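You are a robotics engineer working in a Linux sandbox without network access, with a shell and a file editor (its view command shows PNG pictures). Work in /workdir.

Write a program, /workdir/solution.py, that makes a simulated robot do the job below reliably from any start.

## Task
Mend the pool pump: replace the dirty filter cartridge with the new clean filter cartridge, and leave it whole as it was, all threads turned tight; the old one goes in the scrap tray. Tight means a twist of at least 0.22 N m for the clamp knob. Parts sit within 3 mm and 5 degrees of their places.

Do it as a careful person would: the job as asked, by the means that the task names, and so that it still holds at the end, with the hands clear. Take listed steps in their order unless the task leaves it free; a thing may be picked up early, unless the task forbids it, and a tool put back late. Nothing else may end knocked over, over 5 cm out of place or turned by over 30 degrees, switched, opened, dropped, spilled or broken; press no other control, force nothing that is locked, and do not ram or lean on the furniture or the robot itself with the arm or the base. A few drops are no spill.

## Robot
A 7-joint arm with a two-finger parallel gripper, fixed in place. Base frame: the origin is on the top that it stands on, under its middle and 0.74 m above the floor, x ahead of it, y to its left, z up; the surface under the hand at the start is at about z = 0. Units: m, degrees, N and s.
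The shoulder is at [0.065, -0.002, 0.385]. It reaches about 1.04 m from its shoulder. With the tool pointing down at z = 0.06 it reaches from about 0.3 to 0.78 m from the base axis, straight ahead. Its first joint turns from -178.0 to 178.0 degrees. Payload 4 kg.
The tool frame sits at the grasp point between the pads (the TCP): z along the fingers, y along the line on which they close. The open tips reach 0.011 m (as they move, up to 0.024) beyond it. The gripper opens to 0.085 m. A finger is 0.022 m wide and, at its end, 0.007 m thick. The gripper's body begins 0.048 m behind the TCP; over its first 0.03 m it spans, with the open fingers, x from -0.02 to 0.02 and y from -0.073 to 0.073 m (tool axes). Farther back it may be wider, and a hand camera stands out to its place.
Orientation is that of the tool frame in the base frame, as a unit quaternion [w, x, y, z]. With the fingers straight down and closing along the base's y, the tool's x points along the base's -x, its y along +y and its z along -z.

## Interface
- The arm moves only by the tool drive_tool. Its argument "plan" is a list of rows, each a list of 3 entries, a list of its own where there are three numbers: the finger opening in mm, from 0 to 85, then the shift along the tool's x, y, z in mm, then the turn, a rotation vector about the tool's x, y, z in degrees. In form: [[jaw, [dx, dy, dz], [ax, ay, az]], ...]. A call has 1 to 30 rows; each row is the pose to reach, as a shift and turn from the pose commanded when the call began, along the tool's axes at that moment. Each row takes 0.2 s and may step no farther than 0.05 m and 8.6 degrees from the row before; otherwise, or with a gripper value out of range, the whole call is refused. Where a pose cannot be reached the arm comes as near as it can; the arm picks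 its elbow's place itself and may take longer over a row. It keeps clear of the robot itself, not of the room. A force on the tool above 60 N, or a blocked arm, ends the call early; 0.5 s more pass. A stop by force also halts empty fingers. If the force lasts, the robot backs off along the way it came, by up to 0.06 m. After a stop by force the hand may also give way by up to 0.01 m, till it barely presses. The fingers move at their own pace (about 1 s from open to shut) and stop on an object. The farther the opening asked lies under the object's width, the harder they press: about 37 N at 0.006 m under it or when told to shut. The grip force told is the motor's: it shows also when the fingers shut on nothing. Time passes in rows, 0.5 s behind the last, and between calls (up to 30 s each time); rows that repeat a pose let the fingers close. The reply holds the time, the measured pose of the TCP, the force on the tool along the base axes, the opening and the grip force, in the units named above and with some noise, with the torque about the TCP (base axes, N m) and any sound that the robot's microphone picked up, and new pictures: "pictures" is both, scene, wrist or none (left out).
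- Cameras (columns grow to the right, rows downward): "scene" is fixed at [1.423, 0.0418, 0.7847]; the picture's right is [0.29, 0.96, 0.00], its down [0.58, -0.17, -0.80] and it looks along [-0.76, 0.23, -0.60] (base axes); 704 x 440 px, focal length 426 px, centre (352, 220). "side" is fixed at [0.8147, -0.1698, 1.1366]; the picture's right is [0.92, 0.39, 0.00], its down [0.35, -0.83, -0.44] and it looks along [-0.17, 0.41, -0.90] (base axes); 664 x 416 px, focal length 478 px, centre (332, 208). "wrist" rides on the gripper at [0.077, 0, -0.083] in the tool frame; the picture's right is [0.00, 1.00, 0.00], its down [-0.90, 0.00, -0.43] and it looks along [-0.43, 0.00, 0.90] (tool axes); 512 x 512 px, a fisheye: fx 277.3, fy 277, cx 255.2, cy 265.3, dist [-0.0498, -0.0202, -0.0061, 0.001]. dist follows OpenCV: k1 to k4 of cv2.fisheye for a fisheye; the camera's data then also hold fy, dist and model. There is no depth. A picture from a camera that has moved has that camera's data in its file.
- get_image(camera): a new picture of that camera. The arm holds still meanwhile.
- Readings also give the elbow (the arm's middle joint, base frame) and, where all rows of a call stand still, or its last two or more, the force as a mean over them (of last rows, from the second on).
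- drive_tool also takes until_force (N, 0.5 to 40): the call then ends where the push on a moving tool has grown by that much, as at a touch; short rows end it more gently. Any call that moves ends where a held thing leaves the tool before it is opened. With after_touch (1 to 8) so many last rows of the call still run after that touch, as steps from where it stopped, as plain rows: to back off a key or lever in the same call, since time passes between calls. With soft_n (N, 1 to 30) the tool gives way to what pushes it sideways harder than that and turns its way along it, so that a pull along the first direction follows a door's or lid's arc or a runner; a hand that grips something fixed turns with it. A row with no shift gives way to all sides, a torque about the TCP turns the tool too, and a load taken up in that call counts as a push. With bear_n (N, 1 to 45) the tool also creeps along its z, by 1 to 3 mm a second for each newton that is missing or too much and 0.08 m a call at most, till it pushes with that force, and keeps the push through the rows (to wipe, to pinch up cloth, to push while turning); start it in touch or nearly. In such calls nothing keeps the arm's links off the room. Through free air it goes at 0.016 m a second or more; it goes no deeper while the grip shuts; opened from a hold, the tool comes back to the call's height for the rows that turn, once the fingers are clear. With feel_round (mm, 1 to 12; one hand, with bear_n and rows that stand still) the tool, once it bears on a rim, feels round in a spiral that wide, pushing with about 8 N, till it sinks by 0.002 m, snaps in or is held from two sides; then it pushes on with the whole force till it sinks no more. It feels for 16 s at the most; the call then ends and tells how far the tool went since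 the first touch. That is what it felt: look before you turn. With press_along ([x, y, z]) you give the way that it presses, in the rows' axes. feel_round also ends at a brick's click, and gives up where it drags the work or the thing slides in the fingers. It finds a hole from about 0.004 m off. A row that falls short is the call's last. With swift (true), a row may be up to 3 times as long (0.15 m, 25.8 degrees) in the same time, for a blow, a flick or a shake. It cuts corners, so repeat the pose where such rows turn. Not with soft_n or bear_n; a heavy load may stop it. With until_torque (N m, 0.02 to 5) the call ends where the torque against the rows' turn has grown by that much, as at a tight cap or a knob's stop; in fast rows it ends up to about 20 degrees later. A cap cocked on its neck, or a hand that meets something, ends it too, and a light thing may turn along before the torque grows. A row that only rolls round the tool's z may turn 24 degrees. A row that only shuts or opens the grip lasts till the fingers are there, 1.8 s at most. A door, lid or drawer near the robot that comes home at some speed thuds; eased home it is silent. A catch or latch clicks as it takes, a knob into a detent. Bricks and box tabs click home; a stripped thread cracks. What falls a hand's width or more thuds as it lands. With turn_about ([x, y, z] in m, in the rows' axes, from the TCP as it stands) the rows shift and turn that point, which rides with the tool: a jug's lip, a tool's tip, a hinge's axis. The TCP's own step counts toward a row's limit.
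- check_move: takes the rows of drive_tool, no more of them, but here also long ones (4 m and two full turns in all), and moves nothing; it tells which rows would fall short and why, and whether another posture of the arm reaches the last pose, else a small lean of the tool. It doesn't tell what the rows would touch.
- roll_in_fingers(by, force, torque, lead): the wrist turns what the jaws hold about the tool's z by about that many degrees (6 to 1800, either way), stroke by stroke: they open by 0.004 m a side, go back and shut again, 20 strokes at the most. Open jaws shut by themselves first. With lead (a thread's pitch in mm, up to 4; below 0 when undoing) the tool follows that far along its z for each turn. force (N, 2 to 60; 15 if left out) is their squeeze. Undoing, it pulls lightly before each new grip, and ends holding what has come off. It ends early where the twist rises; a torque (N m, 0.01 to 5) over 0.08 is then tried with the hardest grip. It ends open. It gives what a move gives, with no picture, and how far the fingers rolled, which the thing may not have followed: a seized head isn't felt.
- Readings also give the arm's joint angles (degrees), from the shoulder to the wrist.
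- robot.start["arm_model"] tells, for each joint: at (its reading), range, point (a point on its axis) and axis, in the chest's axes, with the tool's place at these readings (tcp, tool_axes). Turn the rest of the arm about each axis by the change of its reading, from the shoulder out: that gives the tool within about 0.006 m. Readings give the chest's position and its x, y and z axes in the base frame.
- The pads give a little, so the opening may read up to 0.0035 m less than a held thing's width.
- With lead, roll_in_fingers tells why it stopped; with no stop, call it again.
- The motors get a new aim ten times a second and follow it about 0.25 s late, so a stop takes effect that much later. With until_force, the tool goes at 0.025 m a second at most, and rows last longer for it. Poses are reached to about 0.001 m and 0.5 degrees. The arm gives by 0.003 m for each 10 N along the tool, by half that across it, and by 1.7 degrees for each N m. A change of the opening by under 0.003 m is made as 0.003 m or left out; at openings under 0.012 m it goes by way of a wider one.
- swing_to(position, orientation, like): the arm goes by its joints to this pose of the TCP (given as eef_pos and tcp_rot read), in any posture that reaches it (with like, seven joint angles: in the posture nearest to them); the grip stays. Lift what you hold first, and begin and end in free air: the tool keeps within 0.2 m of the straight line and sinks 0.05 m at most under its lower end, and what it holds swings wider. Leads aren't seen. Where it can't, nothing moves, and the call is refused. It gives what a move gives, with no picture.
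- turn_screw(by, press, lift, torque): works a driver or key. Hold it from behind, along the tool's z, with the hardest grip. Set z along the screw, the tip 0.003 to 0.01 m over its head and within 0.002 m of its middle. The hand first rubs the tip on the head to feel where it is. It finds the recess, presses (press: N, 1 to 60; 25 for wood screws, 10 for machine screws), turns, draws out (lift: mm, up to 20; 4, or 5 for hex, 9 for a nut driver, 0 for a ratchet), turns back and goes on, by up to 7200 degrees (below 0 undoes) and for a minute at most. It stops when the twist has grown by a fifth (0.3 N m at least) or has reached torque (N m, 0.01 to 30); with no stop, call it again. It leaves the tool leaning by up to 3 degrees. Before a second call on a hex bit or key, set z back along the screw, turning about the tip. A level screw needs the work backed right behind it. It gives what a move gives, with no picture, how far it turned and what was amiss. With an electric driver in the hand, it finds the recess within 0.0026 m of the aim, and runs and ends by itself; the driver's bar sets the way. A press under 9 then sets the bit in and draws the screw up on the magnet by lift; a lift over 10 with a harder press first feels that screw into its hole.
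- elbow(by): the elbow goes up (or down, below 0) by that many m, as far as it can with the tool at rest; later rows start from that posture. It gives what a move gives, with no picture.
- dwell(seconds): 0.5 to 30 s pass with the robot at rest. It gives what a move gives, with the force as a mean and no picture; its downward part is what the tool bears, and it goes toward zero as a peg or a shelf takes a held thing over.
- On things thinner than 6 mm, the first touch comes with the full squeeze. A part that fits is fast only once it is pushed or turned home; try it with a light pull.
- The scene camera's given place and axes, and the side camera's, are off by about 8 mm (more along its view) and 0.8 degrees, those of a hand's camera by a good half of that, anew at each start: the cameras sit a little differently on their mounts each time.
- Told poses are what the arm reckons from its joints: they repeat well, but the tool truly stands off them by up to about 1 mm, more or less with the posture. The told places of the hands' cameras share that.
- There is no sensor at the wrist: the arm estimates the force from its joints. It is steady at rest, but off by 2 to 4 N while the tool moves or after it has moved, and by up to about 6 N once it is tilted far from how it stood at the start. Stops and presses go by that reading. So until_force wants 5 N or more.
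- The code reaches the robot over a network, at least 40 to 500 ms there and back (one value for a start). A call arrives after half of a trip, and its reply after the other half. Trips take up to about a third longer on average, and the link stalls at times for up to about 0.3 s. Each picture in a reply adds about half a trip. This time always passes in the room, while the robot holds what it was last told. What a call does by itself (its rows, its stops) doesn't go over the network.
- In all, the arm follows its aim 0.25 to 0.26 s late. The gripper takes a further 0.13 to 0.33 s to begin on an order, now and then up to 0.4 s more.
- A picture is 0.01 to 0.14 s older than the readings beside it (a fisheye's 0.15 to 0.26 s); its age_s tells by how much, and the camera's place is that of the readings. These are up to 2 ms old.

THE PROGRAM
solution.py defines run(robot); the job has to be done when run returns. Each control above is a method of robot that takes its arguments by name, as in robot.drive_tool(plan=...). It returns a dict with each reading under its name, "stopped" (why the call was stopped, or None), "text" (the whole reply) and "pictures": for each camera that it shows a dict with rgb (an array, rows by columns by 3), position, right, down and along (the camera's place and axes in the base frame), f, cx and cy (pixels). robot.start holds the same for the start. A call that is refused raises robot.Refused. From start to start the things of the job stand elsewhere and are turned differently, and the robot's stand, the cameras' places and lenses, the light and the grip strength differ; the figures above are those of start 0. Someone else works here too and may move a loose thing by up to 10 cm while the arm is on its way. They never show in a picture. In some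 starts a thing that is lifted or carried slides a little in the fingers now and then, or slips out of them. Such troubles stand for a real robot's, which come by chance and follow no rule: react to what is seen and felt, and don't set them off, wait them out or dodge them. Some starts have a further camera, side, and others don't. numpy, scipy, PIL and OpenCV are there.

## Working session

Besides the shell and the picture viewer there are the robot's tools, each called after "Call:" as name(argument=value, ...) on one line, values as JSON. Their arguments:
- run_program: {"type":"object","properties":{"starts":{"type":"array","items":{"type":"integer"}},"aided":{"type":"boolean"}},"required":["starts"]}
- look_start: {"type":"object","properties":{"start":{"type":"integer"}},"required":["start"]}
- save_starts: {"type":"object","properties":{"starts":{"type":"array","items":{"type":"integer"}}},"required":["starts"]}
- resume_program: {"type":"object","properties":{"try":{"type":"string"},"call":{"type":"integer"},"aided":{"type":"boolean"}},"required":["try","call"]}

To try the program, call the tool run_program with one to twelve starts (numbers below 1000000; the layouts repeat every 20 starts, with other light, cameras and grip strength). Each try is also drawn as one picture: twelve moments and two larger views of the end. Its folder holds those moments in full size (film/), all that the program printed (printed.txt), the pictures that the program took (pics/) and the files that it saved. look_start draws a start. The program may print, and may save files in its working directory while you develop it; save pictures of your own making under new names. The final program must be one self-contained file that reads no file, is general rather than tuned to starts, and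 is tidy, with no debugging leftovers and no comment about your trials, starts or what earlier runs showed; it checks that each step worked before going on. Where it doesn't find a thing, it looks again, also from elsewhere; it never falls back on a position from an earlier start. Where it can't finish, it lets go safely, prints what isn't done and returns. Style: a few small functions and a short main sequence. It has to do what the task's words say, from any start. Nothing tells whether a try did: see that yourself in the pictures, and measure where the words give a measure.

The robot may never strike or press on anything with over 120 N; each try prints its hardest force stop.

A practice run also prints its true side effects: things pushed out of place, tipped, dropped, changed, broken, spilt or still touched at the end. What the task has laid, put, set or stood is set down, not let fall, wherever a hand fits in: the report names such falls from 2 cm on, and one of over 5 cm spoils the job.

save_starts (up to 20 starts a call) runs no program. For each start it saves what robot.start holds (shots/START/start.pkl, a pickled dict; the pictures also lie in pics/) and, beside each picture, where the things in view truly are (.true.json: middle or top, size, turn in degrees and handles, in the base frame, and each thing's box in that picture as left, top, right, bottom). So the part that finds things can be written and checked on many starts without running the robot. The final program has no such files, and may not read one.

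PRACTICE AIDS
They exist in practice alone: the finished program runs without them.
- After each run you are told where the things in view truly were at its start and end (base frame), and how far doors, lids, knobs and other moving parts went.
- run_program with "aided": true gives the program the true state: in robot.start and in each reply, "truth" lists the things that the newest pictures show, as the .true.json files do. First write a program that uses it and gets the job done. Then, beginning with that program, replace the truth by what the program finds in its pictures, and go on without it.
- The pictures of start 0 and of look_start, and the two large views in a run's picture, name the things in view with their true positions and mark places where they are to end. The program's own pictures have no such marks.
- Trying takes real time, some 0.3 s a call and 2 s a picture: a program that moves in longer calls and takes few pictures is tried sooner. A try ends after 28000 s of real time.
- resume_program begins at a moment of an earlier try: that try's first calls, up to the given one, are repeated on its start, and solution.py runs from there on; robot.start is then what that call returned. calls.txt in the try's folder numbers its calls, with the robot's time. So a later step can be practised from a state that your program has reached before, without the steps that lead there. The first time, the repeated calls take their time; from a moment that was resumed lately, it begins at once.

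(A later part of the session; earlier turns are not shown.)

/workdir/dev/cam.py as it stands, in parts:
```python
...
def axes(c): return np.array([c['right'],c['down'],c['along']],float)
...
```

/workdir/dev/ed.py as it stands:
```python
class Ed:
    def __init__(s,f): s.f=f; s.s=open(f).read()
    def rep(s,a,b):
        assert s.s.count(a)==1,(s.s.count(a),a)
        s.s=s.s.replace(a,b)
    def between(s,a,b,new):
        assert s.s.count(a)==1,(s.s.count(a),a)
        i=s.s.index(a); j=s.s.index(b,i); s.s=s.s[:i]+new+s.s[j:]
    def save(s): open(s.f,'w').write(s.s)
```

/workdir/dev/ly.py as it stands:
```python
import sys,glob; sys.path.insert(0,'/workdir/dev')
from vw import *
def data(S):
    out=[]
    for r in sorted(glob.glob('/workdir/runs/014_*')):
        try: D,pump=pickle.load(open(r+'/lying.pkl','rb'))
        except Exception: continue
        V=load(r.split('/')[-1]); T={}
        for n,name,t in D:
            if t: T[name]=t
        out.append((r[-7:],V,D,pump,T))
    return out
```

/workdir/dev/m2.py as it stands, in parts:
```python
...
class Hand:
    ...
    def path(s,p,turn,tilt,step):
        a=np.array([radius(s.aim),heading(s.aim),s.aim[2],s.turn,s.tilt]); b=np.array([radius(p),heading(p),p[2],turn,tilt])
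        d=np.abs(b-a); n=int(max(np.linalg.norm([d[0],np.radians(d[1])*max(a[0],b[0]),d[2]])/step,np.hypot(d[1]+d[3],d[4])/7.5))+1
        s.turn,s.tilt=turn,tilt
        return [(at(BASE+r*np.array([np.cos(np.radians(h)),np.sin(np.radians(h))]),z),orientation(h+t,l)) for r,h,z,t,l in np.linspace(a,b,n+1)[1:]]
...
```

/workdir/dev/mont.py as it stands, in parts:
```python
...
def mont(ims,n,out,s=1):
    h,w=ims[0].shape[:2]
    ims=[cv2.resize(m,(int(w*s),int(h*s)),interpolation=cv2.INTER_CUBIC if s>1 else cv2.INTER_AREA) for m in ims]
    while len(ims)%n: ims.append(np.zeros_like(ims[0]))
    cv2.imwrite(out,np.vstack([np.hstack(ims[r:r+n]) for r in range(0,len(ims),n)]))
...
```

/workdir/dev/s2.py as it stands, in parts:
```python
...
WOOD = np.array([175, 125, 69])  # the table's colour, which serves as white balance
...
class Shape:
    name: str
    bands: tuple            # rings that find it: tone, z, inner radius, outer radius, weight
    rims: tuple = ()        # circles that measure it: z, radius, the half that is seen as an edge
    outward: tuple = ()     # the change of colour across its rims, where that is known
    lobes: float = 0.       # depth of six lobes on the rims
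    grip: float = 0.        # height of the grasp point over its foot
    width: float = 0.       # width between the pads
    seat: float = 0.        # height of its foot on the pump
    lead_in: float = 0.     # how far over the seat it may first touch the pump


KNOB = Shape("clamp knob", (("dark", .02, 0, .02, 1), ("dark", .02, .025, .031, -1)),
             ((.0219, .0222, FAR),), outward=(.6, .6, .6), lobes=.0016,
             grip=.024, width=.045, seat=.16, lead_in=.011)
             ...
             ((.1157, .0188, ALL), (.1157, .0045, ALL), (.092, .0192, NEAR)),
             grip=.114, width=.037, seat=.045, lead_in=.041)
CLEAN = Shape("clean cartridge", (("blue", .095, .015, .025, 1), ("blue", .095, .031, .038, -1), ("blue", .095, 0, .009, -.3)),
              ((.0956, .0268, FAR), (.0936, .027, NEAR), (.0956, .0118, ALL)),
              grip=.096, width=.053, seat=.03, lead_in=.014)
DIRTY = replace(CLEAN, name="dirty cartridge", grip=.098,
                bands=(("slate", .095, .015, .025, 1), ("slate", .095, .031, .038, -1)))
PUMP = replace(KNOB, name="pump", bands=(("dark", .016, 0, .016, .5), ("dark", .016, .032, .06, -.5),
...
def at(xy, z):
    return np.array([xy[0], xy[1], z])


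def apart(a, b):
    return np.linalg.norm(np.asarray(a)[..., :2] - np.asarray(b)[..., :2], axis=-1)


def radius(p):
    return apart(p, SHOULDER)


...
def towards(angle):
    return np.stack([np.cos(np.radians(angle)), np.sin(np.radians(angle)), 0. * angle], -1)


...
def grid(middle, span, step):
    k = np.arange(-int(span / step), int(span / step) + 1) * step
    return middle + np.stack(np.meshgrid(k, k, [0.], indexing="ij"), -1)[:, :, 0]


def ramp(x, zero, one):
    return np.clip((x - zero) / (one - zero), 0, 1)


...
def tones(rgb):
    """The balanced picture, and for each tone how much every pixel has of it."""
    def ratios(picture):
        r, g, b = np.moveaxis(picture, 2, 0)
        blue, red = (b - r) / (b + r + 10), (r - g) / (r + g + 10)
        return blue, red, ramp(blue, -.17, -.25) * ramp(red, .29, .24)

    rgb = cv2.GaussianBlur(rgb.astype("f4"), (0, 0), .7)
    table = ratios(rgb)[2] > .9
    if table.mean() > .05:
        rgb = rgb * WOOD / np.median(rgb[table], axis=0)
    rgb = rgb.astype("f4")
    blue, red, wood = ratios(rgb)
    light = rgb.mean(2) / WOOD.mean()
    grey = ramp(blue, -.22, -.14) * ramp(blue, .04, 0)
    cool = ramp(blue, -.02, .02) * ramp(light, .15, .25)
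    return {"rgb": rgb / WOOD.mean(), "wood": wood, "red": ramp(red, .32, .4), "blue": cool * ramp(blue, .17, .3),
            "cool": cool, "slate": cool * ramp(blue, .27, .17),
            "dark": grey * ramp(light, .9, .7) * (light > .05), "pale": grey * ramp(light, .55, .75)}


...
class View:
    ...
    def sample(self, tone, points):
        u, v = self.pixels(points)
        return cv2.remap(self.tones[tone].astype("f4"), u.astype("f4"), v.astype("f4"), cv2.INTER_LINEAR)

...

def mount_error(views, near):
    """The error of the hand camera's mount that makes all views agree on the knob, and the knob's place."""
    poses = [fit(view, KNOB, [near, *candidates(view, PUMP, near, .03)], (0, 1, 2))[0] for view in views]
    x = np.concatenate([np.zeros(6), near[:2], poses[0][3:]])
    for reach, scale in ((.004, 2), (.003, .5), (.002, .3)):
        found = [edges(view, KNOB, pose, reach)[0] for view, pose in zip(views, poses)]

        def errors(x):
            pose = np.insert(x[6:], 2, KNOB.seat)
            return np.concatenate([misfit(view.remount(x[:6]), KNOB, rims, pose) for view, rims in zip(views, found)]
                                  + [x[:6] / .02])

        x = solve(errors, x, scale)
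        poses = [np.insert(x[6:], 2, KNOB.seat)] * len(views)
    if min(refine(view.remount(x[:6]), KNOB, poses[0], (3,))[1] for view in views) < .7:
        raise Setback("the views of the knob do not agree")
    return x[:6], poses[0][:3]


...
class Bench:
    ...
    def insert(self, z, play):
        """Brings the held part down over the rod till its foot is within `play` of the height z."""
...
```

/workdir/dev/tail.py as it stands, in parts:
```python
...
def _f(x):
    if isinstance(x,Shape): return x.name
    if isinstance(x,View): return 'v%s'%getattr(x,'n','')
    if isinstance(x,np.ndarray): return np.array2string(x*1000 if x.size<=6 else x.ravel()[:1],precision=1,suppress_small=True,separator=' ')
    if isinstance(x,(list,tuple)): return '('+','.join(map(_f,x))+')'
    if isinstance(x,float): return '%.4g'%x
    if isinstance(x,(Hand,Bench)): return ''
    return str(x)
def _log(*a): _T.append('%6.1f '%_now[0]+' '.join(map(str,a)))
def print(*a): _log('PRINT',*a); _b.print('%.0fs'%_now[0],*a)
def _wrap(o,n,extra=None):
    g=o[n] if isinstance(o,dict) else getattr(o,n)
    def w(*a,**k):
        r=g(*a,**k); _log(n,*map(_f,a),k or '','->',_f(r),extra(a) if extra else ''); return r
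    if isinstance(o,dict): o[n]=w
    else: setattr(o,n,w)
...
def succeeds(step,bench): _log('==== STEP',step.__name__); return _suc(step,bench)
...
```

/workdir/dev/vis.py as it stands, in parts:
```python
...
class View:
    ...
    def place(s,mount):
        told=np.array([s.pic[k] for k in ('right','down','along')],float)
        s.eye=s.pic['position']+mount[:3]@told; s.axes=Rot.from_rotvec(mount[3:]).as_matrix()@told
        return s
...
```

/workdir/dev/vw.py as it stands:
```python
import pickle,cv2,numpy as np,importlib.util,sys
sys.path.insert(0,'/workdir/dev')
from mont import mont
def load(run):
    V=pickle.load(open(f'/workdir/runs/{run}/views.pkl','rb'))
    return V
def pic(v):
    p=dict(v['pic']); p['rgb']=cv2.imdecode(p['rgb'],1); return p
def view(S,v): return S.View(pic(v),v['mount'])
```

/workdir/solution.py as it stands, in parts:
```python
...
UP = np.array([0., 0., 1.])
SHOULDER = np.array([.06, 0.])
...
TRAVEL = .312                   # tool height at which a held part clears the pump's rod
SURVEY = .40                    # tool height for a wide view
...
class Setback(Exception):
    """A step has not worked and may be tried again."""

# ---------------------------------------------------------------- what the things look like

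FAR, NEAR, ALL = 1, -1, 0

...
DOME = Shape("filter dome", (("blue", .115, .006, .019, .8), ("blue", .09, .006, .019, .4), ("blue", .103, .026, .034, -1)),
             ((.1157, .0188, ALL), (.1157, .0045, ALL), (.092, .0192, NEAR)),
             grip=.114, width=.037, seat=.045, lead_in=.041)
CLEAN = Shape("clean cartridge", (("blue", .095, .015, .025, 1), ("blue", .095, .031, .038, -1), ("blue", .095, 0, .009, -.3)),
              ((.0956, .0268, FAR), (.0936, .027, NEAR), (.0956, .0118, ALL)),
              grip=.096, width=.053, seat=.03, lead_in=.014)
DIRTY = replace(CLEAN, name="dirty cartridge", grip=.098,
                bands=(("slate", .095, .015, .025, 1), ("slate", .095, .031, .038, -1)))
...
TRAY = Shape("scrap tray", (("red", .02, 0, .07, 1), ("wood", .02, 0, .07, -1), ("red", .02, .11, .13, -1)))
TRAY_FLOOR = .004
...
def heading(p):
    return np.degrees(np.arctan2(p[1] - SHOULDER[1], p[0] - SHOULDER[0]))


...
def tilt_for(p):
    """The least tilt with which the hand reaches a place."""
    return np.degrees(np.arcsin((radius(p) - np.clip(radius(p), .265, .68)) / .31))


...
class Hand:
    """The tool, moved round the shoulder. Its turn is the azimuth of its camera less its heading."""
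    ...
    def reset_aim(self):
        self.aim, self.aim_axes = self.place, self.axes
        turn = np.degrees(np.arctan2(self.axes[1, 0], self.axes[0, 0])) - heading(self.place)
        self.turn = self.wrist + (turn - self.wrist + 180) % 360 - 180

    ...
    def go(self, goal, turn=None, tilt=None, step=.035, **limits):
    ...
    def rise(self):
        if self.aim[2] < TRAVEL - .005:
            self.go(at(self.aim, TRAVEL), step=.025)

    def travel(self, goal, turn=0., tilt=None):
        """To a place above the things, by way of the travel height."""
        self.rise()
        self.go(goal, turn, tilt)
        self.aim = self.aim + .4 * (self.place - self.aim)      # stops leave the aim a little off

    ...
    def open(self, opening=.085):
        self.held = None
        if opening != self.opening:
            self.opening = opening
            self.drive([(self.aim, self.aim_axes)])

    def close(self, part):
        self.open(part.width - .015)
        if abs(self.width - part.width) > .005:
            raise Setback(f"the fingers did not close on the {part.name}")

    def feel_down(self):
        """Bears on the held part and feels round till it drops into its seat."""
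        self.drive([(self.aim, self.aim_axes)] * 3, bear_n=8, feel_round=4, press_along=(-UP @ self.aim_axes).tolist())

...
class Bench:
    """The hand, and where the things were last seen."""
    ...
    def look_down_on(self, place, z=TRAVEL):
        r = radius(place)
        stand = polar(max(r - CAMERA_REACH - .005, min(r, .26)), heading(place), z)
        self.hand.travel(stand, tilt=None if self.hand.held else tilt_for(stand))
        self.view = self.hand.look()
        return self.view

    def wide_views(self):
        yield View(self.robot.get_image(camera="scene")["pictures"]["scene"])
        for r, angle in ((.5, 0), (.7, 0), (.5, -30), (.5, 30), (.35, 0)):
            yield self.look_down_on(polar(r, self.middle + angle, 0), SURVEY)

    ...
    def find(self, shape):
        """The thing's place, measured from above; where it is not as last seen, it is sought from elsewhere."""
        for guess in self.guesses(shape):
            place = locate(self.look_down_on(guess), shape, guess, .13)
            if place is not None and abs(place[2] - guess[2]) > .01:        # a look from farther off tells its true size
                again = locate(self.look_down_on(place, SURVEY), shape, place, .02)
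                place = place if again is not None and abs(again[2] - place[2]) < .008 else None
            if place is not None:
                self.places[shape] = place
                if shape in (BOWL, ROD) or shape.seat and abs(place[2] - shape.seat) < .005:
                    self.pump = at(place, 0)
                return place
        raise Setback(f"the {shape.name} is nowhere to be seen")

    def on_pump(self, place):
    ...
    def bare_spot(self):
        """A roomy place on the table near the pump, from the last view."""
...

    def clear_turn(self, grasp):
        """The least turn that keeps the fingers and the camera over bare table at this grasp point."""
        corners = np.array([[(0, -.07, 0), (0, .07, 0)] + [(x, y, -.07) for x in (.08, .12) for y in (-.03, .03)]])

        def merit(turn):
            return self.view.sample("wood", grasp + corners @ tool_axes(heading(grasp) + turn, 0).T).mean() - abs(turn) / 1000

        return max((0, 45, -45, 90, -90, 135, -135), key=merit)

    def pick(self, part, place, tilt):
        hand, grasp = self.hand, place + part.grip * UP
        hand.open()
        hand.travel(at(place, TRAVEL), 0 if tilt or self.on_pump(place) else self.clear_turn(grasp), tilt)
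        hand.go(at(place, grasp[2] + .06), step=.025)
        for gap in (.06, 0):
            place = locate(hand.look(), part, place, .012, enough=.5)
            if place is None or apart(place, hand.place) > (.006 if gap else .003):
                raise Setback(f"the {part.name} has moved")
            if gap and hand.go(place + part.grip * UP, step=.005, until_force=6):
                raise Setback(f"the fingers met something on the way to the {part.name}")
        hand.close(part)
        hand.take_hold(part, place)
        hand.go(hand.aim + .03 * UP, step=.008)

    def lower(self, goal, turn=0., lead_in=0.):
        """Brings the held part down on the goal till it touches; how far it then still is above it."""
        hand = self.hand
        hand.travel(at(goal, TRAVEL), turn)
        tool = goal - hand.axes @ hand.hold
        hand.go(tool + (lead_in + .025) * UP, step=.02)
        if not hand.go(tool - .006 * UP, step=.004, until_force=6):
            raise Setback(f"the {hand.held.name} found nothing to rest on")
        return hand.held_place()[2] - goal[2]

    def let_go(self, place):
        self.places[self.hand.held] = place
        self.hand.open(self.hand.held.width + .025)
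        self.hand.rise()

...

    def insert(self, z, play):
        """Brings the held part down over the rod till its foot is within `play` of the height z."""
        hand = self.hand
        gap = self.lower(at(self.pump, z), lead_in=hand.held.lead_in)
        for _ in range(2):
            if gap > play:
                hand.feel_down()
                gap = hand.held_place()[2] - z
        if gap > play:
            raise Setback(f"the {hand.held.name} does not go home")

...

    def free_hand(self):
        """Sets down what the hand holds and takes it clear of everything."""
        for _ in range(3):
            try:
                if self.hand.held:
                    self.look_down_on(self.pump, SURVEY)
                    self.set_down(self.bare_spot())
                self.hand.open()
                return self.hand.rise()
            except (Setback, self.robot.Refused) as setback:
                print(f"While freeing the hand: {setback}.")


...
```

View /workdir/v/m.jpg

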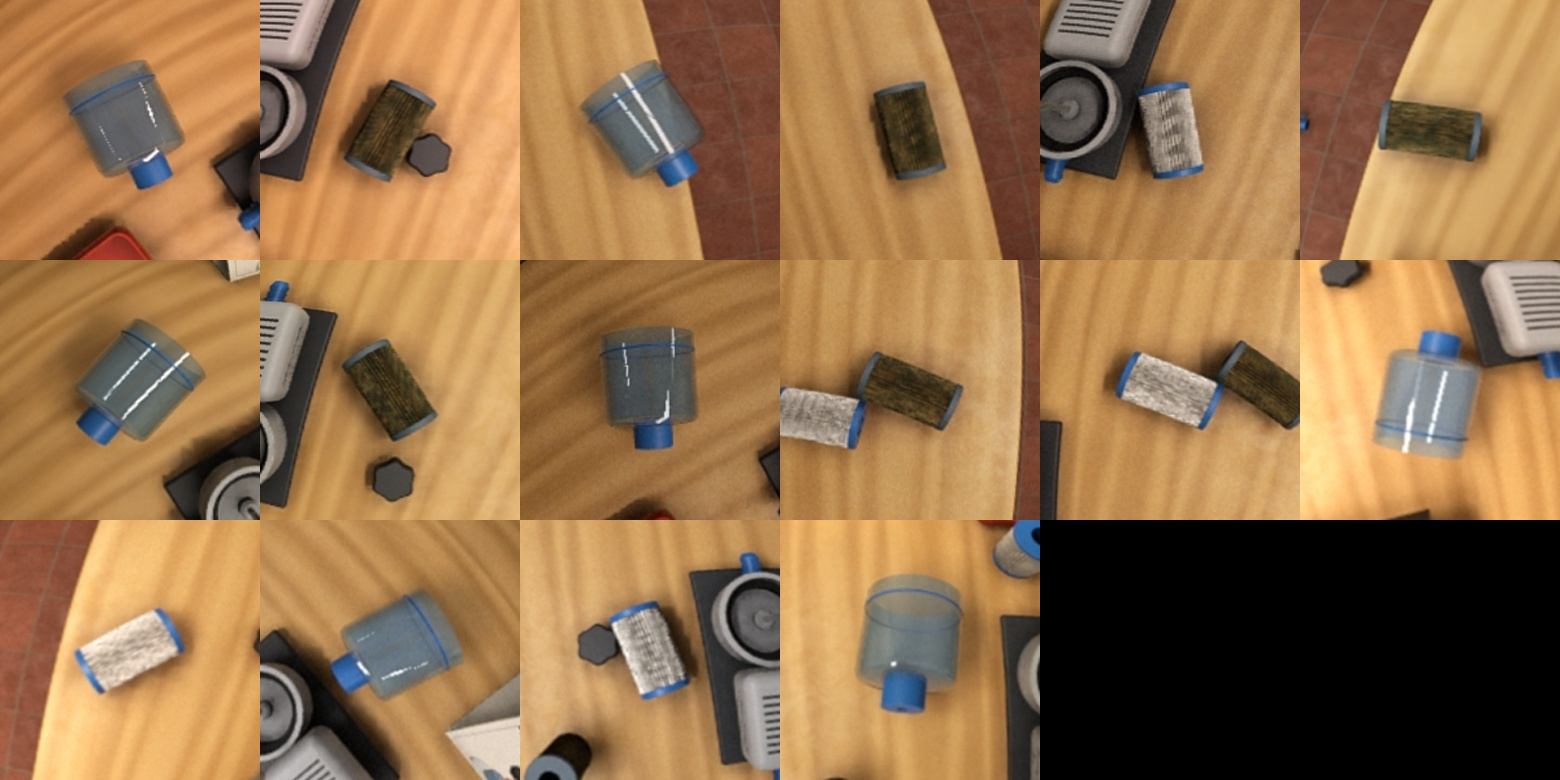

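```bash
cd /workdir && cat > /tmp/a.py <<'E'
import sys; sys.path.insert(0,'/workdir/dev')
import s2 as S, numpy as np
from ly import *
ims=[]
for name,V,D,pump,T in data(S):
    w=[n for n,k,t in D if k=='wide']
    v=view(S,V[w[1]]); P=S.grid(pump,.6,.003)
    im=np.clip(v.sample('rgb',P)*S.WOOD.mean(),0,255).astype('u1')[...,::-1].copy()
    r=S.radius(P); im[(abs(r-.3)<.002)|(abs(r-.65)<.002)]=(0,255,0)
    ims.append(im[::-1,::-1])
mont(ims,3,'v/m.jpg',1.1)
E
python3 /tmp/a.py
```

```text
(no output)
```

View /workdir/v/m.jpg

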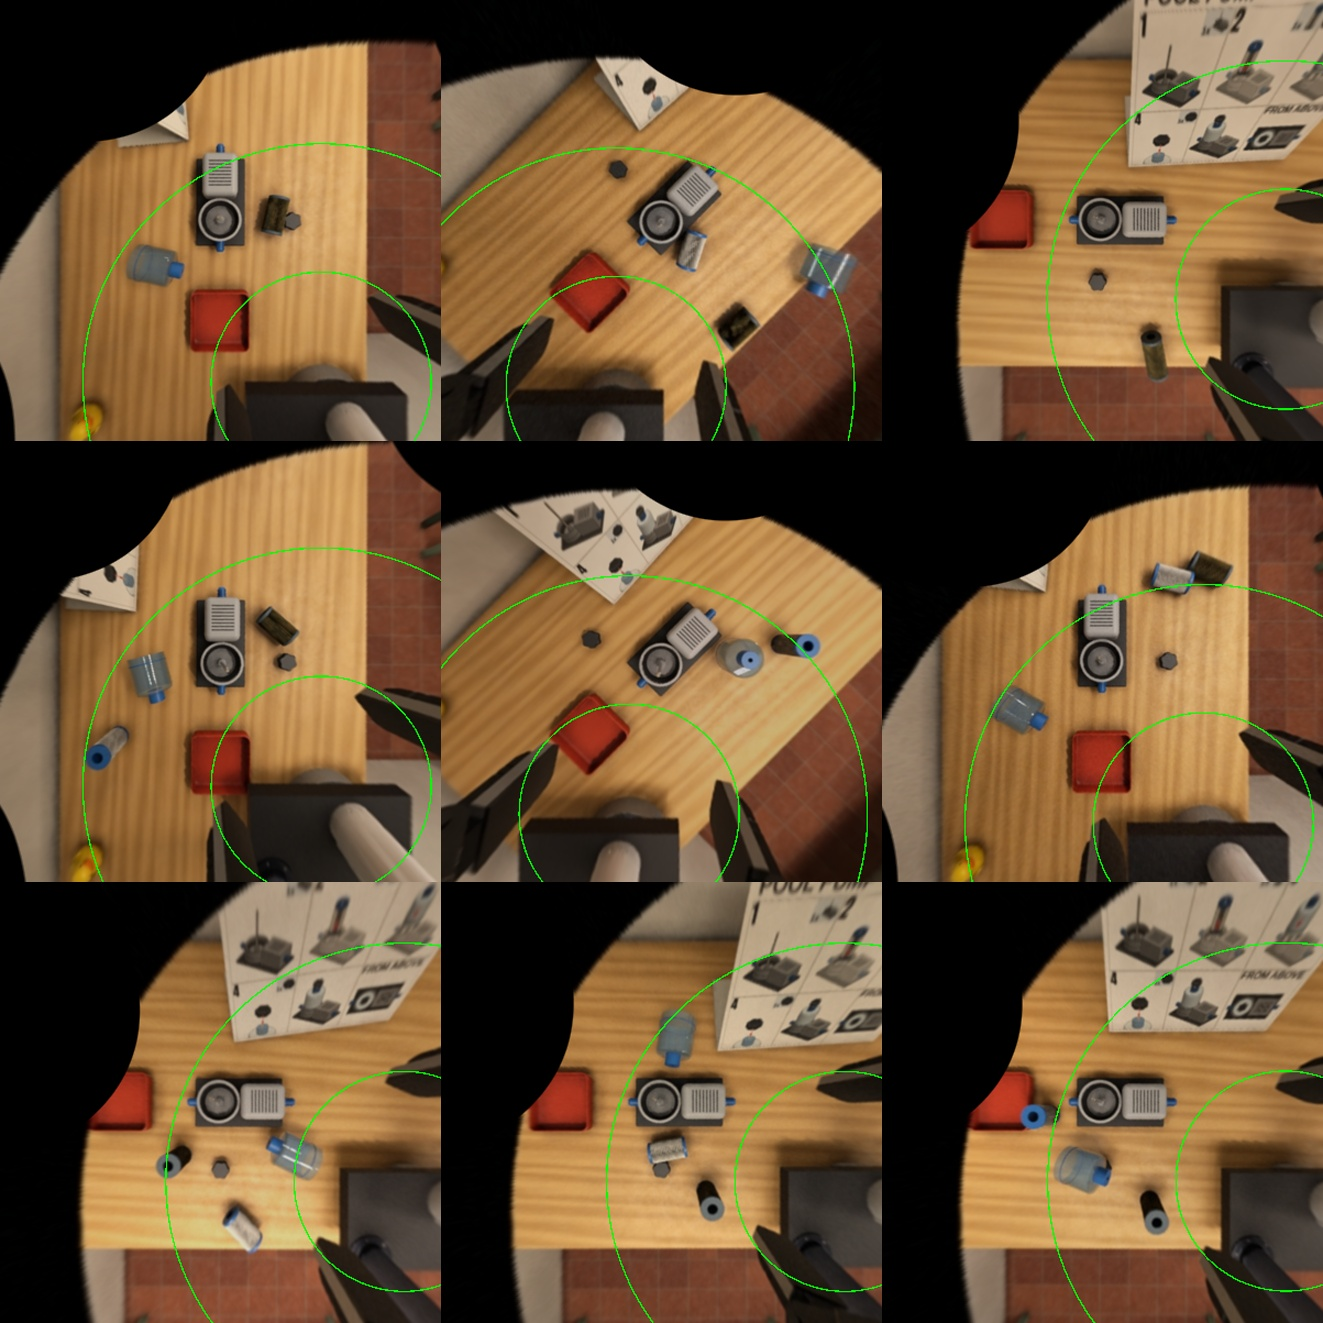

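```bash
cd /workdir && cat > /tmp/a.py <<'E'
import sys; sys.path.insert(0,'/workdir/dev')
import s2 as S, numpy as np
from ly import *
ims=[]
for name,V,D,pump,T in data(S):
    seen=set()
    for n,k,t in D:
        if t and t['tilt']>80 and k not in seen:
            seen.add(k); v=view(S,V[n]); c=np.array(t['centre']); way=t['yaw']+90
            if t.get('handles'): d=np.array(t['handles'][0])-c; way=np.degrees(np.arctan2(d[1],d[0]))
            G=S.grid(0,.08,.001); P=c+G[...,:1]*S.towards(way)+G[...,1:2]*S.towards(way+90)
            rgb=v.sample('rgb',P)*S.WOOD.mean()
            r,g,b=np.moveaxis(rgb,2,0); blue=(b-r)/(b+r+10); red=(r-g)/(r+g+10); light=rgb.mean(2)/S.WOOD.mean()
            def st(m): return ' '.join('%s %s'%(n,np.round(np.percentile(a[m],[10,50,90]),2)) for n,a in(('b',blue),('r',red),('l',light)))
            x,y=G[...,0],G[...,1]
            body=(abs(y)<.02)&(abs(x)<.035) if 'dome' not in k else (abs(y)<.038)&(x>-.05)&(x<.028)
            print(name,k[:5],st(body))
            im=np.clip(rgb,0,255).astype('u1')[...,::-1]
            tn=np.stack([v.sample(q,P) for q in('blue','slate','pale')],-1)*255
            ims.append(np.vstack([im,tn.astype('u1')]))
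mont(ims,8,'v/m.jpg',1.2)
E
python3 /tmp/a.py | sort -k2,2
```

```text
_start1 clean b [-0.11 -0.1  -0.09] r [0.04 0.04 0.05] l [0.92 1.17 1.32]
_start6 clean b [-0.13 -0.12 -0.12] r [0.04 0.05 0.05] l [0.97 1.13 1.32]
start28 clean b [-0.12 -0.11 -0.09] r [0.04 0.05 0.06] l [1.01 1.15 1.34]
start35 clean b [-0.11 -0.1  -0.09] r [0.03 0.04 0.04] l [1.28 1.45 1.63]
_start0 dirty b [-0.4  -0.37 -0.33] r [0.08 0.11 0.13] l [0.3  0.36 0.43]
_start1 dirty b [-0.39 -0.35 -0.32] r [0.07 0.1  0.12] l [0.31 0.42 0.52]
start13 dirty b [-0.39 -0.36 -0.32] r [0.06 0.09 0.1 ] l [0.4  0.49 0.6 ]
start17 dirty b [-0.4  -0.36 -0.32] r [0.08 0.1  0.13] l [0.28 0.34 0.41]
start28 dirty b [-0.41 -0.38 -0.34] r [0.1  0.12 0.14] l [0.3  0.39 0.49]
_start0 filte b [-0.01  0.03  0.08] r [-0.05 -0.03 -0.01] l [0.7  0.78 0.85]
_start1 filte b [0.   0.05 0.08] r [-0.05 -0.04 -0.01] l [0.77 0.92 1.46]
_start6 filte b [-0.02  0.03  0.07] r [-0.06 -0.04 -0.02] l [0.74 0.83 0.87]
start17 filte b [-0.01  0.03  0.07] r [-0.05 -0.03 -0.02] l [0.7  0.82 1.15]
start28 filte b [0.   0.05 0.09] r [-0.05 -0.04 -0.01] l [0.67 0.78 0.89]
start35 filte b [0.01 0.05 0.07] r [-0.04 -0.03 -0.02] l [0.94 1.03 1.28]
```

View /workdir/v/m.jpg

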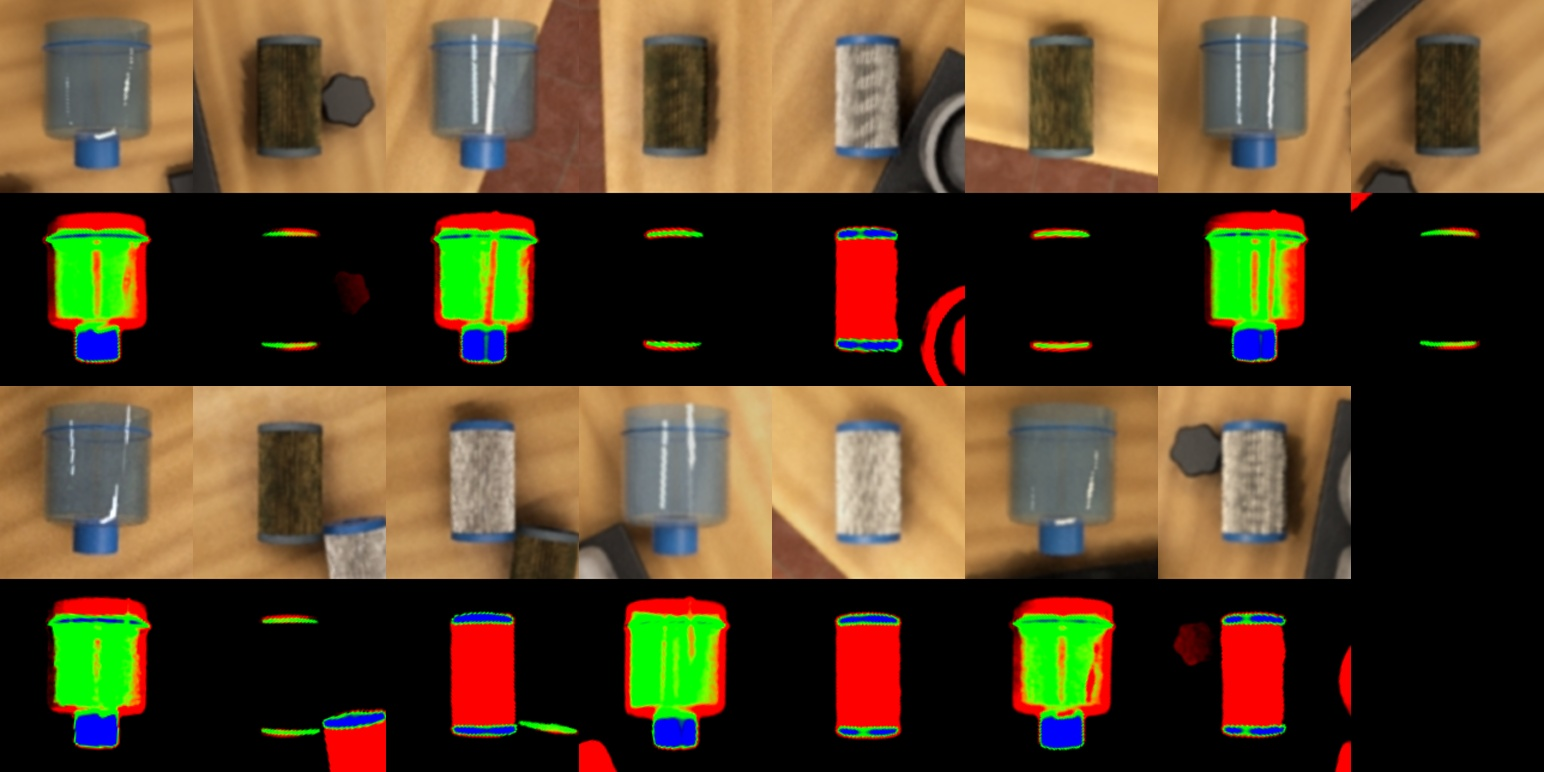

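```bash
cd /workdir && cp dev/s2.py dev/s3.py && cat > /tmp/e.py <<'E'
import sys; sys.path.insert(0,'/workdir/dev')
from ed import Ed
e=Ed('/workdir/dev/s3.py')
e.rep('''    lead_in: float = 0.     # how far over the seat it may first touch the pump
''','''    lead_in: float = 0.     # how far over the seat it may first touch the pump
    height: float = 0.
    girth: float = 0.       # its greatest radius
    side: tuple = ()        # boxes that find it lying: tone, from and to along it from its middle, half width
''')
e.rep('''             grip=.114, width=.037, seat=.045, lead_in=.041)''','''             grip=.114, width=.037, seat=.045, lead_in=.041,
             height=.115, girth=.045, side=(("blue", .037, .06, .018), ("cool", -.042, .036, .04)))''')
e.rep('''              grip=.096, width=.053, seat=.03, lead_in=.014)''','''              grip=.096, width=.053, seat=.03, lead_in=.014, height=.095, girth=.027,
              side=(("pale", -.043, .043, .027), ("blue", -.051, -.043, .025), ("blue", .043, .051, .025)))''')
e.rep('''("slate", .095, .031, .038, -1)))''','''("slate", .095, .031, .038, -1)),
                side=(("murky", -.043, .043, .027), ("cool", -.051, -.043, .025), ("cool", .043, .051, .025)))''')
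e.rep('''"cool": cool, "slate": cool * ramp(blue, .27, .17),
''','''"cool": cool, "slate": cool * ramp(blue, .27, .17), "murky": wood * ramp(red, .2, .15) * ramp(light, .65, .5),
''')
e.rep('''def mount_error(views, near):''','''def box_contrast(tone, step, way, start, end, half_width):
    """How much more of a tone there is in a box along the way than in a frame round it."""
    offsets = grid(0, .07, step)
    along, across = offsets @ towards(way), np.abs(offsets @ towards(way + 90))
    outside = np.max([start - along, along - end, across - half_width], axis=0)
    box, frame = ramp(outside, step / 2, -step / 2), ramp(outside, .008, .006) * ramp(outside, -step / 2, step / 2)
    return cv2.filter2D(tone, -1, box / box.sum() - frame / frame.sum())


def locate_lying(view, part, near, span, ways, enough):
    """The middle of a part that lies on its side and the way that its top end points, or None."""
    step = max(span / 150, .001)
    places = grid(at(near, part.girth), span + .07, step)
    maps = [view.sample(tone, places) for tone, *_ in part.side]
    score = np.array([np.prod([np.maximum(box_contrast(tone, step, way, *box[1:]), .02)
                               for tone, box in zip(maps, part.side)], axis=0) for way in ways]) ** (1 / len(maps))
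    score[:, (apart(places, near) > span) | (radius(places) < .2) | (radius(places) > .8)] = 0
    way, *best = np.unravel_index(score.argmax(), score.shape)
    global SC; SC=score.max()
    return (places[tuple(best)], ways[way]) if score.max() > enough else None


def mount_error(views, near):''')
e.save()
E
python3 /tmp/e.py; cat > /tmp/a.py <<'E'
import sys,time; sys.path.insert(0,'/workdir/dev')
import s3 as S, numpy as np
from ly import *
N={'filter dome':S.DOME,'dirty filter cartridge':S.DIRTY,'clean filter cartridge':S.CLEAN}
def tw(t):
    way=t['yaw']+90
    if t.get('handles'): d=np.array(t['handles'][0])-t['centre']; way=np.degrees(np.arctan2(d[1],d[0]))
    return way
def job(a):
    name,V,D,pump,T=a; out=[]
    for n,k,t in D:
        if t and t['tilt']>60:
            v=view(S,V[n]); c=np.array(t['centre']); r=S.locate_lying(v,N[k],c,.03,np.arange(0,360,2),0); w=tw(t)
            m=360 if 'dome' in k else 180
            out.append('near %s %s v%d sc %.2f along %.1f across %.1f dyaw %.0f'%(k[:6],name,n,S.SC,(r[0]-c)@S.towards(w)*1e3,(r[0]-c)@S.towards(w+90)*1e3,(r[1]-w+m/2)%m-m/2))
    for k,p in N.items():
        t=T.get(k); s=''
        for n,kk,_ in D:
            if kk=='wide':
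                v=view(S,V[n]); r=S.locate_lying(v,p,pump,.48,np.arange(0,360,10),0)
                s+=' %.2f%s'%(S.SC,'*' if t and S.apart(r[0],t['centre'])<.04 else ' ')
        out.append('wide %s %s tilt %4s '%(k[:6],name,t and t['tilt'])+s)
    return out
from multiprocessing import Pool
t=time.time()
for l in sorted(sum(Pool(4).map(job,data(S)),[])): print(l)
print(time.time()-t)
E
nproc; python3 /tmp/a.py
```

```text
2
near clean  _start1 v34 sc 0.66 along 0.3 across -1.0 dyaw 0
near clean  _start1 v35 sc 0.67 along -4.1 across -0.3 dyaw 0
near clean  _start6 v50 sc 0.57 along -0.2 across -1.0 dyaw 1
near clean  _start6 v51 sc 0.55 along -3.5 across -2.4 dyaw 1
near clean  start28 v34 sc 0.70 along -1.2 across 0.7 dyaw 1
near clean  start28 v35 sc 0.71 along -2.9 across -0.8 dyaw 1
near clean  start35 v49 sc 0.56 along 0.0 across 0.0 dyaw 1
near clean  start35 v50 sc 0.55 along 0.7 across -0.7 dyaw 1
near dirty  _start0 v32 sc 0.42 along 0.0 across 0.0 dyaw 1
near dirty  _start0 v33 sc 0.50 along 4.1 across -0.1 dyaw 1
near dirty  _start1 v32 sc 0.51 along -0.0 across 1.4 dyaw -1
near dirty  _start1 v33 sc 0.57 along -5.0 across 0.5 dyaw -1
near dirty  start13 v43 sc 0.50 along 0.0 across 0.0 dyaw -1
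near dirty  start13 v44 sc 0.60 along 2.9 across -0.6 dyaw -1
near dirty  start17 v32 sc 0.49 along -0.8 across -0.7 dyaw 1
near dirty  start17 v33 sc 0.49 along -1.5 across -1.3 dyaw 1
near dirty  start28 v32 sc 0.51 along 0.5 across 1.3 dyaw -1
near dirty  start28 v33 sc 0.49 along 1.8 across 0.8 dyaw -1
near filter _start0 v30 sc 0.62 along -3.1 across 0.3 dyaw 1
near filter _start0 v31 sc 0.64 along -6.5 across 1.6 dyaw -1
near filter _start1 v30 sc 0.65 along -3.4 across 2.9 dyaw -2
near filter _start1 v31 sc 0.54 along 2.7 across 1.2 dyaw -0
near filter _start6 v46 sc 0.59 along -4.1 across 0.5 dyaw -0
near filter _start6 v47 sc 0.49 along 4.0 across 0.5 dyaw -0
near filter _start9 v45 sc 0.59 along -2.2 across 0.5 dyaw -2
near filter _start9 v46 sc 0.55 along -2.3 across -3.6 dyaw -6
near filter start17 v30 sc 0.63 along -4.8 across 1.3 dyaw -1
near filter start17 v31 sc 0.52 along -0.3 across -1.0 dyaw 1
near filter start28 v30 sc 0.68 along -4.1 across 1.2 dyaw -1
near filter start28 v31 sc 0.71 along -5.8 across 0.2 dyaw -1
near filter start35 v45 sc 0.66 along -2.2 across 0.0 dyaw 0
near filter start35 v46 sc 0.68 along -2.7 across 0.9 dyaw 0
wide clean  _start0 tilt None  0.11  0.14  0.14  0.12  0.13  0.14 
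wide clean  _start1 tilt   90  0.49* 0.49* 0.19* 0.48* 0.23* 0.52*
wide clean  _start6 tilt   90  0.33* 0.36* 0.32* 0.17* 0.45* 0.28*
wide clean  _start9 tilt    0  0.16  0.13  0.14  0.12  0.14* 0.13 
wide clean  start13 tilt None  0.13  0.12  0.13  0.12  0.12  0.12 
wide clean  start17 tilt    0  0.15* 0.15* 0.12* 0.13* 0.13  0.15*
wide clean  start22 tilt    0  0.31  0.11  0.12  0.15  0.13  0.14 
wide clean  start28 tilt   90  0.55* 0.45* 0.37* 0.63* 0.26* 0.44*
wide clean  start35 tilt   90  0.45* 0.17* 0.14* 0.12  0.30* 0.23*
wide dirty  _start0 tilt   90  0.15* 0.19* 0.14* 0.32* 0.18* 0.18*
wide dirty  _start1 tilt   90  0.40* 0.25  0.16  0.29* 0.18  0.21 
wide dirty  _start6 tilt    0  0.17* 0.21  0.20  0.16  0.21  0.19 
wide dirty  _start9 tilt    0  0.16* 0.17  0.13  0.16  0.13  0.12*
wide dirty  start13 tilt   90  0.41* 0.10  0.10  0.12  0.36* 0.14*
wide dirty  start17 tilt   90  0.46* 0.19* 0.13  0.35* 0.22* 0.29*
wide dirty  start22 tilt None  0.13  0.15  0.16  0.16  0.25  0.33 
wide dirty  start28 tilt   90  0.43* 0.21  0.17  0.31* 0.18  0.19 
wide dirty  start35 tilt    0  0.19  0.17  0.13  0.17  0.21  0.22 
wide filter _start0 tilt   90  0.53* 0.52* 0.46* 0.42* 0.59* 0.48*
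wide filter _start1 tilt   90  0.14  0.56* 0.29* 0.65* 0.48* 0.51*
wide filter _start6 tilt   90  0.51* 0.58* 0.60* 0.48* 0.52* 0.60*
wide filter _start9 tilt   70  0.49* 0.52* 0.54* 0.40* 0.56* 0.41*
wide filter start13 tilt None  0.19  0.09  0.11  0.10  0.11  0.10 
wide filter start17 tilt   90  0.50* 0.43* 0.29* 0.43* 0.58* 0.61*
wide filter start22 tilt    0  0.38* 0.21  0.26  0.22  0.39* 0.24*
wide filter start28 tilt   90  0.53* 0.58* 0.48* 0.47* 0.63* 0.52*
wide filter start35 tilt   90  0.56* 0.57* 0.41* 0.62* 0.52* 0.65*
53.63516139984131
```

```bash
cd /workdir && cat > /tmp/e.py <<'E'
import sys; sys.path.insert(0,'/workdir/dev')
from ed import Ed
e=Ed('/workdir/dev/s3.py')
e.rep('(("blue", .037, .06, .018), ("cool", -.042, .036, .04))','(("blue", .0335, .0565, .018), ("cool", -.0455, .0325, .04))')
e.rep('''    return np.degrees(np.arctan2(p[1] - SHOULDER[1], p[0] - SHOULDER[0]))
''','''    return np.degrees(np.arctan2(p[..., 1] - SHOULDER[1], p[..., 0] - SHOULDER[0]))


def wrapped(angle, period=360):
    return (angle + period / 2) % period - period / 2
''')
e.rep("self.wrist + (turn - self.wrist + 180) % 360 - 180","self.wrist + wrapped(turn - self.wrist)")
e.between('def locate_lying(','def mount_error(','''def locate_lying(view, part, near, span, enough):
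    """The middle of a part that lies on its side and the way that its top end points, or None."""
    step, ways = (.003, np.arange(0, 360, 10)) if span > .2 else (.001, np.arange(0, 360, 2))
    places = grid(at(near, part.girth), span + .07, step)
    maps = [view.sample(tone, places) for tone, *_ in part.side]
    score = np.array([np.prod([np.maximum(box_contrast(tone, step, way, *box[1:]), .02)
                               for tone, box in zip(maps, part.side)], axis=0) for way in ways]) ** (1 / len(maps))
    score[:, (apart(places, near) > span) | (radius(places) < .2) | (radius(places) > .8)] = 0
    way, *best = np.unravel_index(score.argmax(), score.shape)
    return (places[tuple(best)], ways[way]) if score.max() > enough else None


''')
e.rep('''    def feel_down(self):''','''    def reach_down(self, grasp, part):
        if self.go(grasp, step=.005, until_force=6):
            raise Setback(f"the fingers met something on the way to the {part.name}")

    def touch_down(self, goal, margin=.025):
        """Lowers the tool to the goal, the last stretch slowly, till the held part touches."""
        self.go(goal + margin * UP, step=.02)
        if not self.go(goal - .006 * UP, step=.004, until_force=6):
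            raise Setback(f"the {self.held.name} found nothing to rest on")

    def feel_down(self):''')
e.rep('''            if gap and hand.go(place + part.grip * UP, step=.005, until_force=6):
                raise Setback(f"the fingers met something on the way to the {part.name}")
''','''            if gap:
                hand.reach_down(place + part.grip * UP, part)
''')
e.rep('''        tool = goal - hand.axes @ hand.hold
        hand.go(tool + (lead_in + .025) * UP, step=.02)
        if not hand.go(tool - .006 * UP, step=.004, until_force=6):
            raise Setback(f"the {hand.held.name} found nothing to rest on")
''','''        hand.touch_down(goal - hand.axes @ hand.hold, lead_in + .025)
''')
e.rep('''        raise Setback(f"the {shape.name} is nowhere to be seen")
''','''        return self.find_fallen(shape)

    def find_fallen(self, part):
        """Seeks a part that lies on its side and, unless it lies in the tray, stands it up. Gives its place."""
        for view in self.wide_views() if part.side else ():
            lay = locate_lying(view, part, self.pump, .48, .17)
            for _ in range(2):
                lay = lay and locate_lying(self.look_down_on(lay[0]), part, lay[0], .04, .35)
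            if lay and part is DIRTY and apart(lay[0], self.places[TRAY]) < .05:
                return at(lay[0], TRAY_FLOOR)
            if lay:
                print(f"The {part.name} has fallen over.")
                return self.stand_up(part, *lay)
        raise Setback(f"the {part.name} is nowhere to be seen")
''')
e.rep('''    def clear_turn(self, grasp):''','''    def bare_strip(self):
        """A place and a turn at which the hand has the room and the reach to tilt far both ways."""
        view, places, turns = self.look_down_on(self.pump, SURVEY), grid(self.pump, .4, .01), (-90, -60, -30, 0, 30, 60)
        score = []
        for way in (towards(heading(places) + turn) for turn in turns):
            bare = np.mean([view.sample("wood", places + along * way + across * np.cross(way, UP))
                            for along in np.linspace(-.17, .17, 15) for across in np.linspace(-.075, .075, 7)], axis=0)
            reached = np.max([np.abs(radius(places + wrist * way) - .46) for wrist in (-.22, 0, .22)], axis=0) < .23
            score.append(reached * (radius(places) > .33) * bare - .02 * apart(places, self.pump))
        turn, *best = np.unravel_index(np.argmax(score), np.shape(score))
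        if np.max(score) < .9:
            raise Setback("there is no room on the table")
        return places[tuple(best)], turns[turn]

    def clear_turn(self, grasp):''')
e.rep('''    def insert(self, z, play):''','''    def pick_lying(self, part, middle, way):
        """Grips a lying part by its top end, the camera over its foot. A cartridge's ends are alike."""
        hand, turn = self.hand, wrapped(way + 180 - heading(middle), 360 if part is DOME else 180)
        footward = towards(heading(middle) + turn)
        grasp = middle - (part.height / 2 - .008) * footward + .004 * UP
        hand.open(part.width + .02)
        hand.travel(at(grasp, TRAVEL), np.clip(turn + heading(middle) - heading(grasp), -170, 170), 0.)
        hand.go(grasp + .08 * UP, step=.025)
        hand.reach_down(grasp, part)
        hand.close(part)
        hand.held, hand.hold = part, np.array([0, 0, part.girth + .004])

    def stand_up(self, part, middle, way):
        """Lays the part on a bare strip, grips it anew at a slant and stands it up with a quarter turn."""
        hand, (spot, turn) = self.hand, self.bare_strip()
        self.pick_lying(part, middle, way)
        self.places[part] = spot
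        hand.travel(at(spot, TRAVEL), turn)
        hand.touch_down(at(spot, part.girth + .004))
        hand.open(part.width + .016)
        top = spot - .008 * towards(heading(spot) + turn)
        hand.go(at(top, part.girth + .001), tilt=45.)
        hand.close(part)
        hand.held = part
        hand.go(at(top, part.height + .04), step=.02)
        hand.go(hand.aim, tilt=-45.)
        hand.touch_down(at(top, part.height))
        self.let_go(at(top, 0))
        hand.go(hand.aim, tilt=0.)
        return at(top, 0)

    def insert(self, z, play):''')
e.between('    def free_hand(self):','\n\n# ------','''    def put_aside(self):
        """Sets the held part down where it stood on the table, or else on a bare spot."""
        spot = self.places[self.hand.held]
        if spot[2] > .02:
            self.look_down_on(self.pump, SURVEY)
            spot = self.bare_spot()
        self.set_down(spot)

    def free_hand(self):
        """Sets down what the hand holds, at worst on what is right below, and takes the hand clear of everything."""
        hand = self.hand
        for set_down in (self.put_aside, self.put_aside, lambda: hand.go(at(hand.aim, .02), step=.004, until_force=6)):
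            try:
                if hand.held:
                    set_down()
                hand.open()
                return hand.rise()
            except (Setback, self.robot.Refused) as setback:
                print(f"While freeing the hand: {setback}.")
''')
e.save()
E
python3 /tmp/e.py
cat > dev/h2.py <<'E'

def _truth(b,name):
    for _ in range(2):
        T=[t for t in b.robot.get_image(camera='scene')['truth']+b.robot.get_image(camera='wrist')['truth'] if t['name']==name]
        if T: return {k:T[0].get(k) for k in('centre','tilt','yaw')}
def _drop(b,goal,rng,tilt=40):
    h=b.hand; turn=rng.uniform(-100,100); h.travel(at(goal,TRAVEL),turn,0.); goal=goal-.045*towards(heading(goal)+turn); h.go(at(goal,TRAVEL),turn,tilt); h.go(at(goal,.125 if h.held is DOME else .1),step=.01,until_force=6); h.open(); h.robot.dwell(seconds=3); h.go(at(goal,TRAVEL)); h.go(at(goal,TRAVEL),0.,0.)
_go=Hand.go
def _g(s,goal,turn=None,tilt=None,**k):
    try: return _go(s,goal,turn,tilt,**k)
    finally:
        if abs(s.tilt)>30 or tilt==0: _log('  go',_f(goal),'turn %.0f tilt %.0f'%(s.turn,s.tilt),'err',_f(s.place-goal),'ang %.1f'%np.degrees(Rotation.from_matrix(s.axes.T@s.aim_axes).magnitude()),s.J,'w %.1f'%(s.width*1e3))
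Hand.go=_g
_r0=Hand.read
def _r1(s,o): s.J=o['joint angles']; return _r0(s,o)
Hand.read=_r1
for _n in('bare_strip','stand_up'): _wrap(Bench,_n)
_wrap(globals(),'locate_lying')
def _run(robot):
    b=Bench(robot); rng=np.random.default_rng(int(robot.start['pictures']['wrist']['rgb'].sum()))
    succeeds(find_pump,b)
    for part,name in((CLEAN,'clean filter cartridge'),(DOME,'filter dome')):
        if part is DOME: succeeds(remove_knob,b)
        b.look_down_on(b.pump,SURVEY); spot=b.bare_spot()
        for _ in range(3):
            try: p=b.find(part); b.pick(part,p,tilt_for(p)); _drop(b,spot,rng,62); break
            except Setback as e: print(e); b.free_hand()
        b.places[part]=spot; print('dropped',name,_truth(b,name))
        for _ in range(2):
            try: p=b.find(part); print('found',_f(p),_truth(b,name)); break
            except Setback as e: print(e); b.free_hand()
E
cat dev/s3.py dev/tail.py dev/h2.py > solution.py; python3 -c "import solution"
```

```text
(no output)
```

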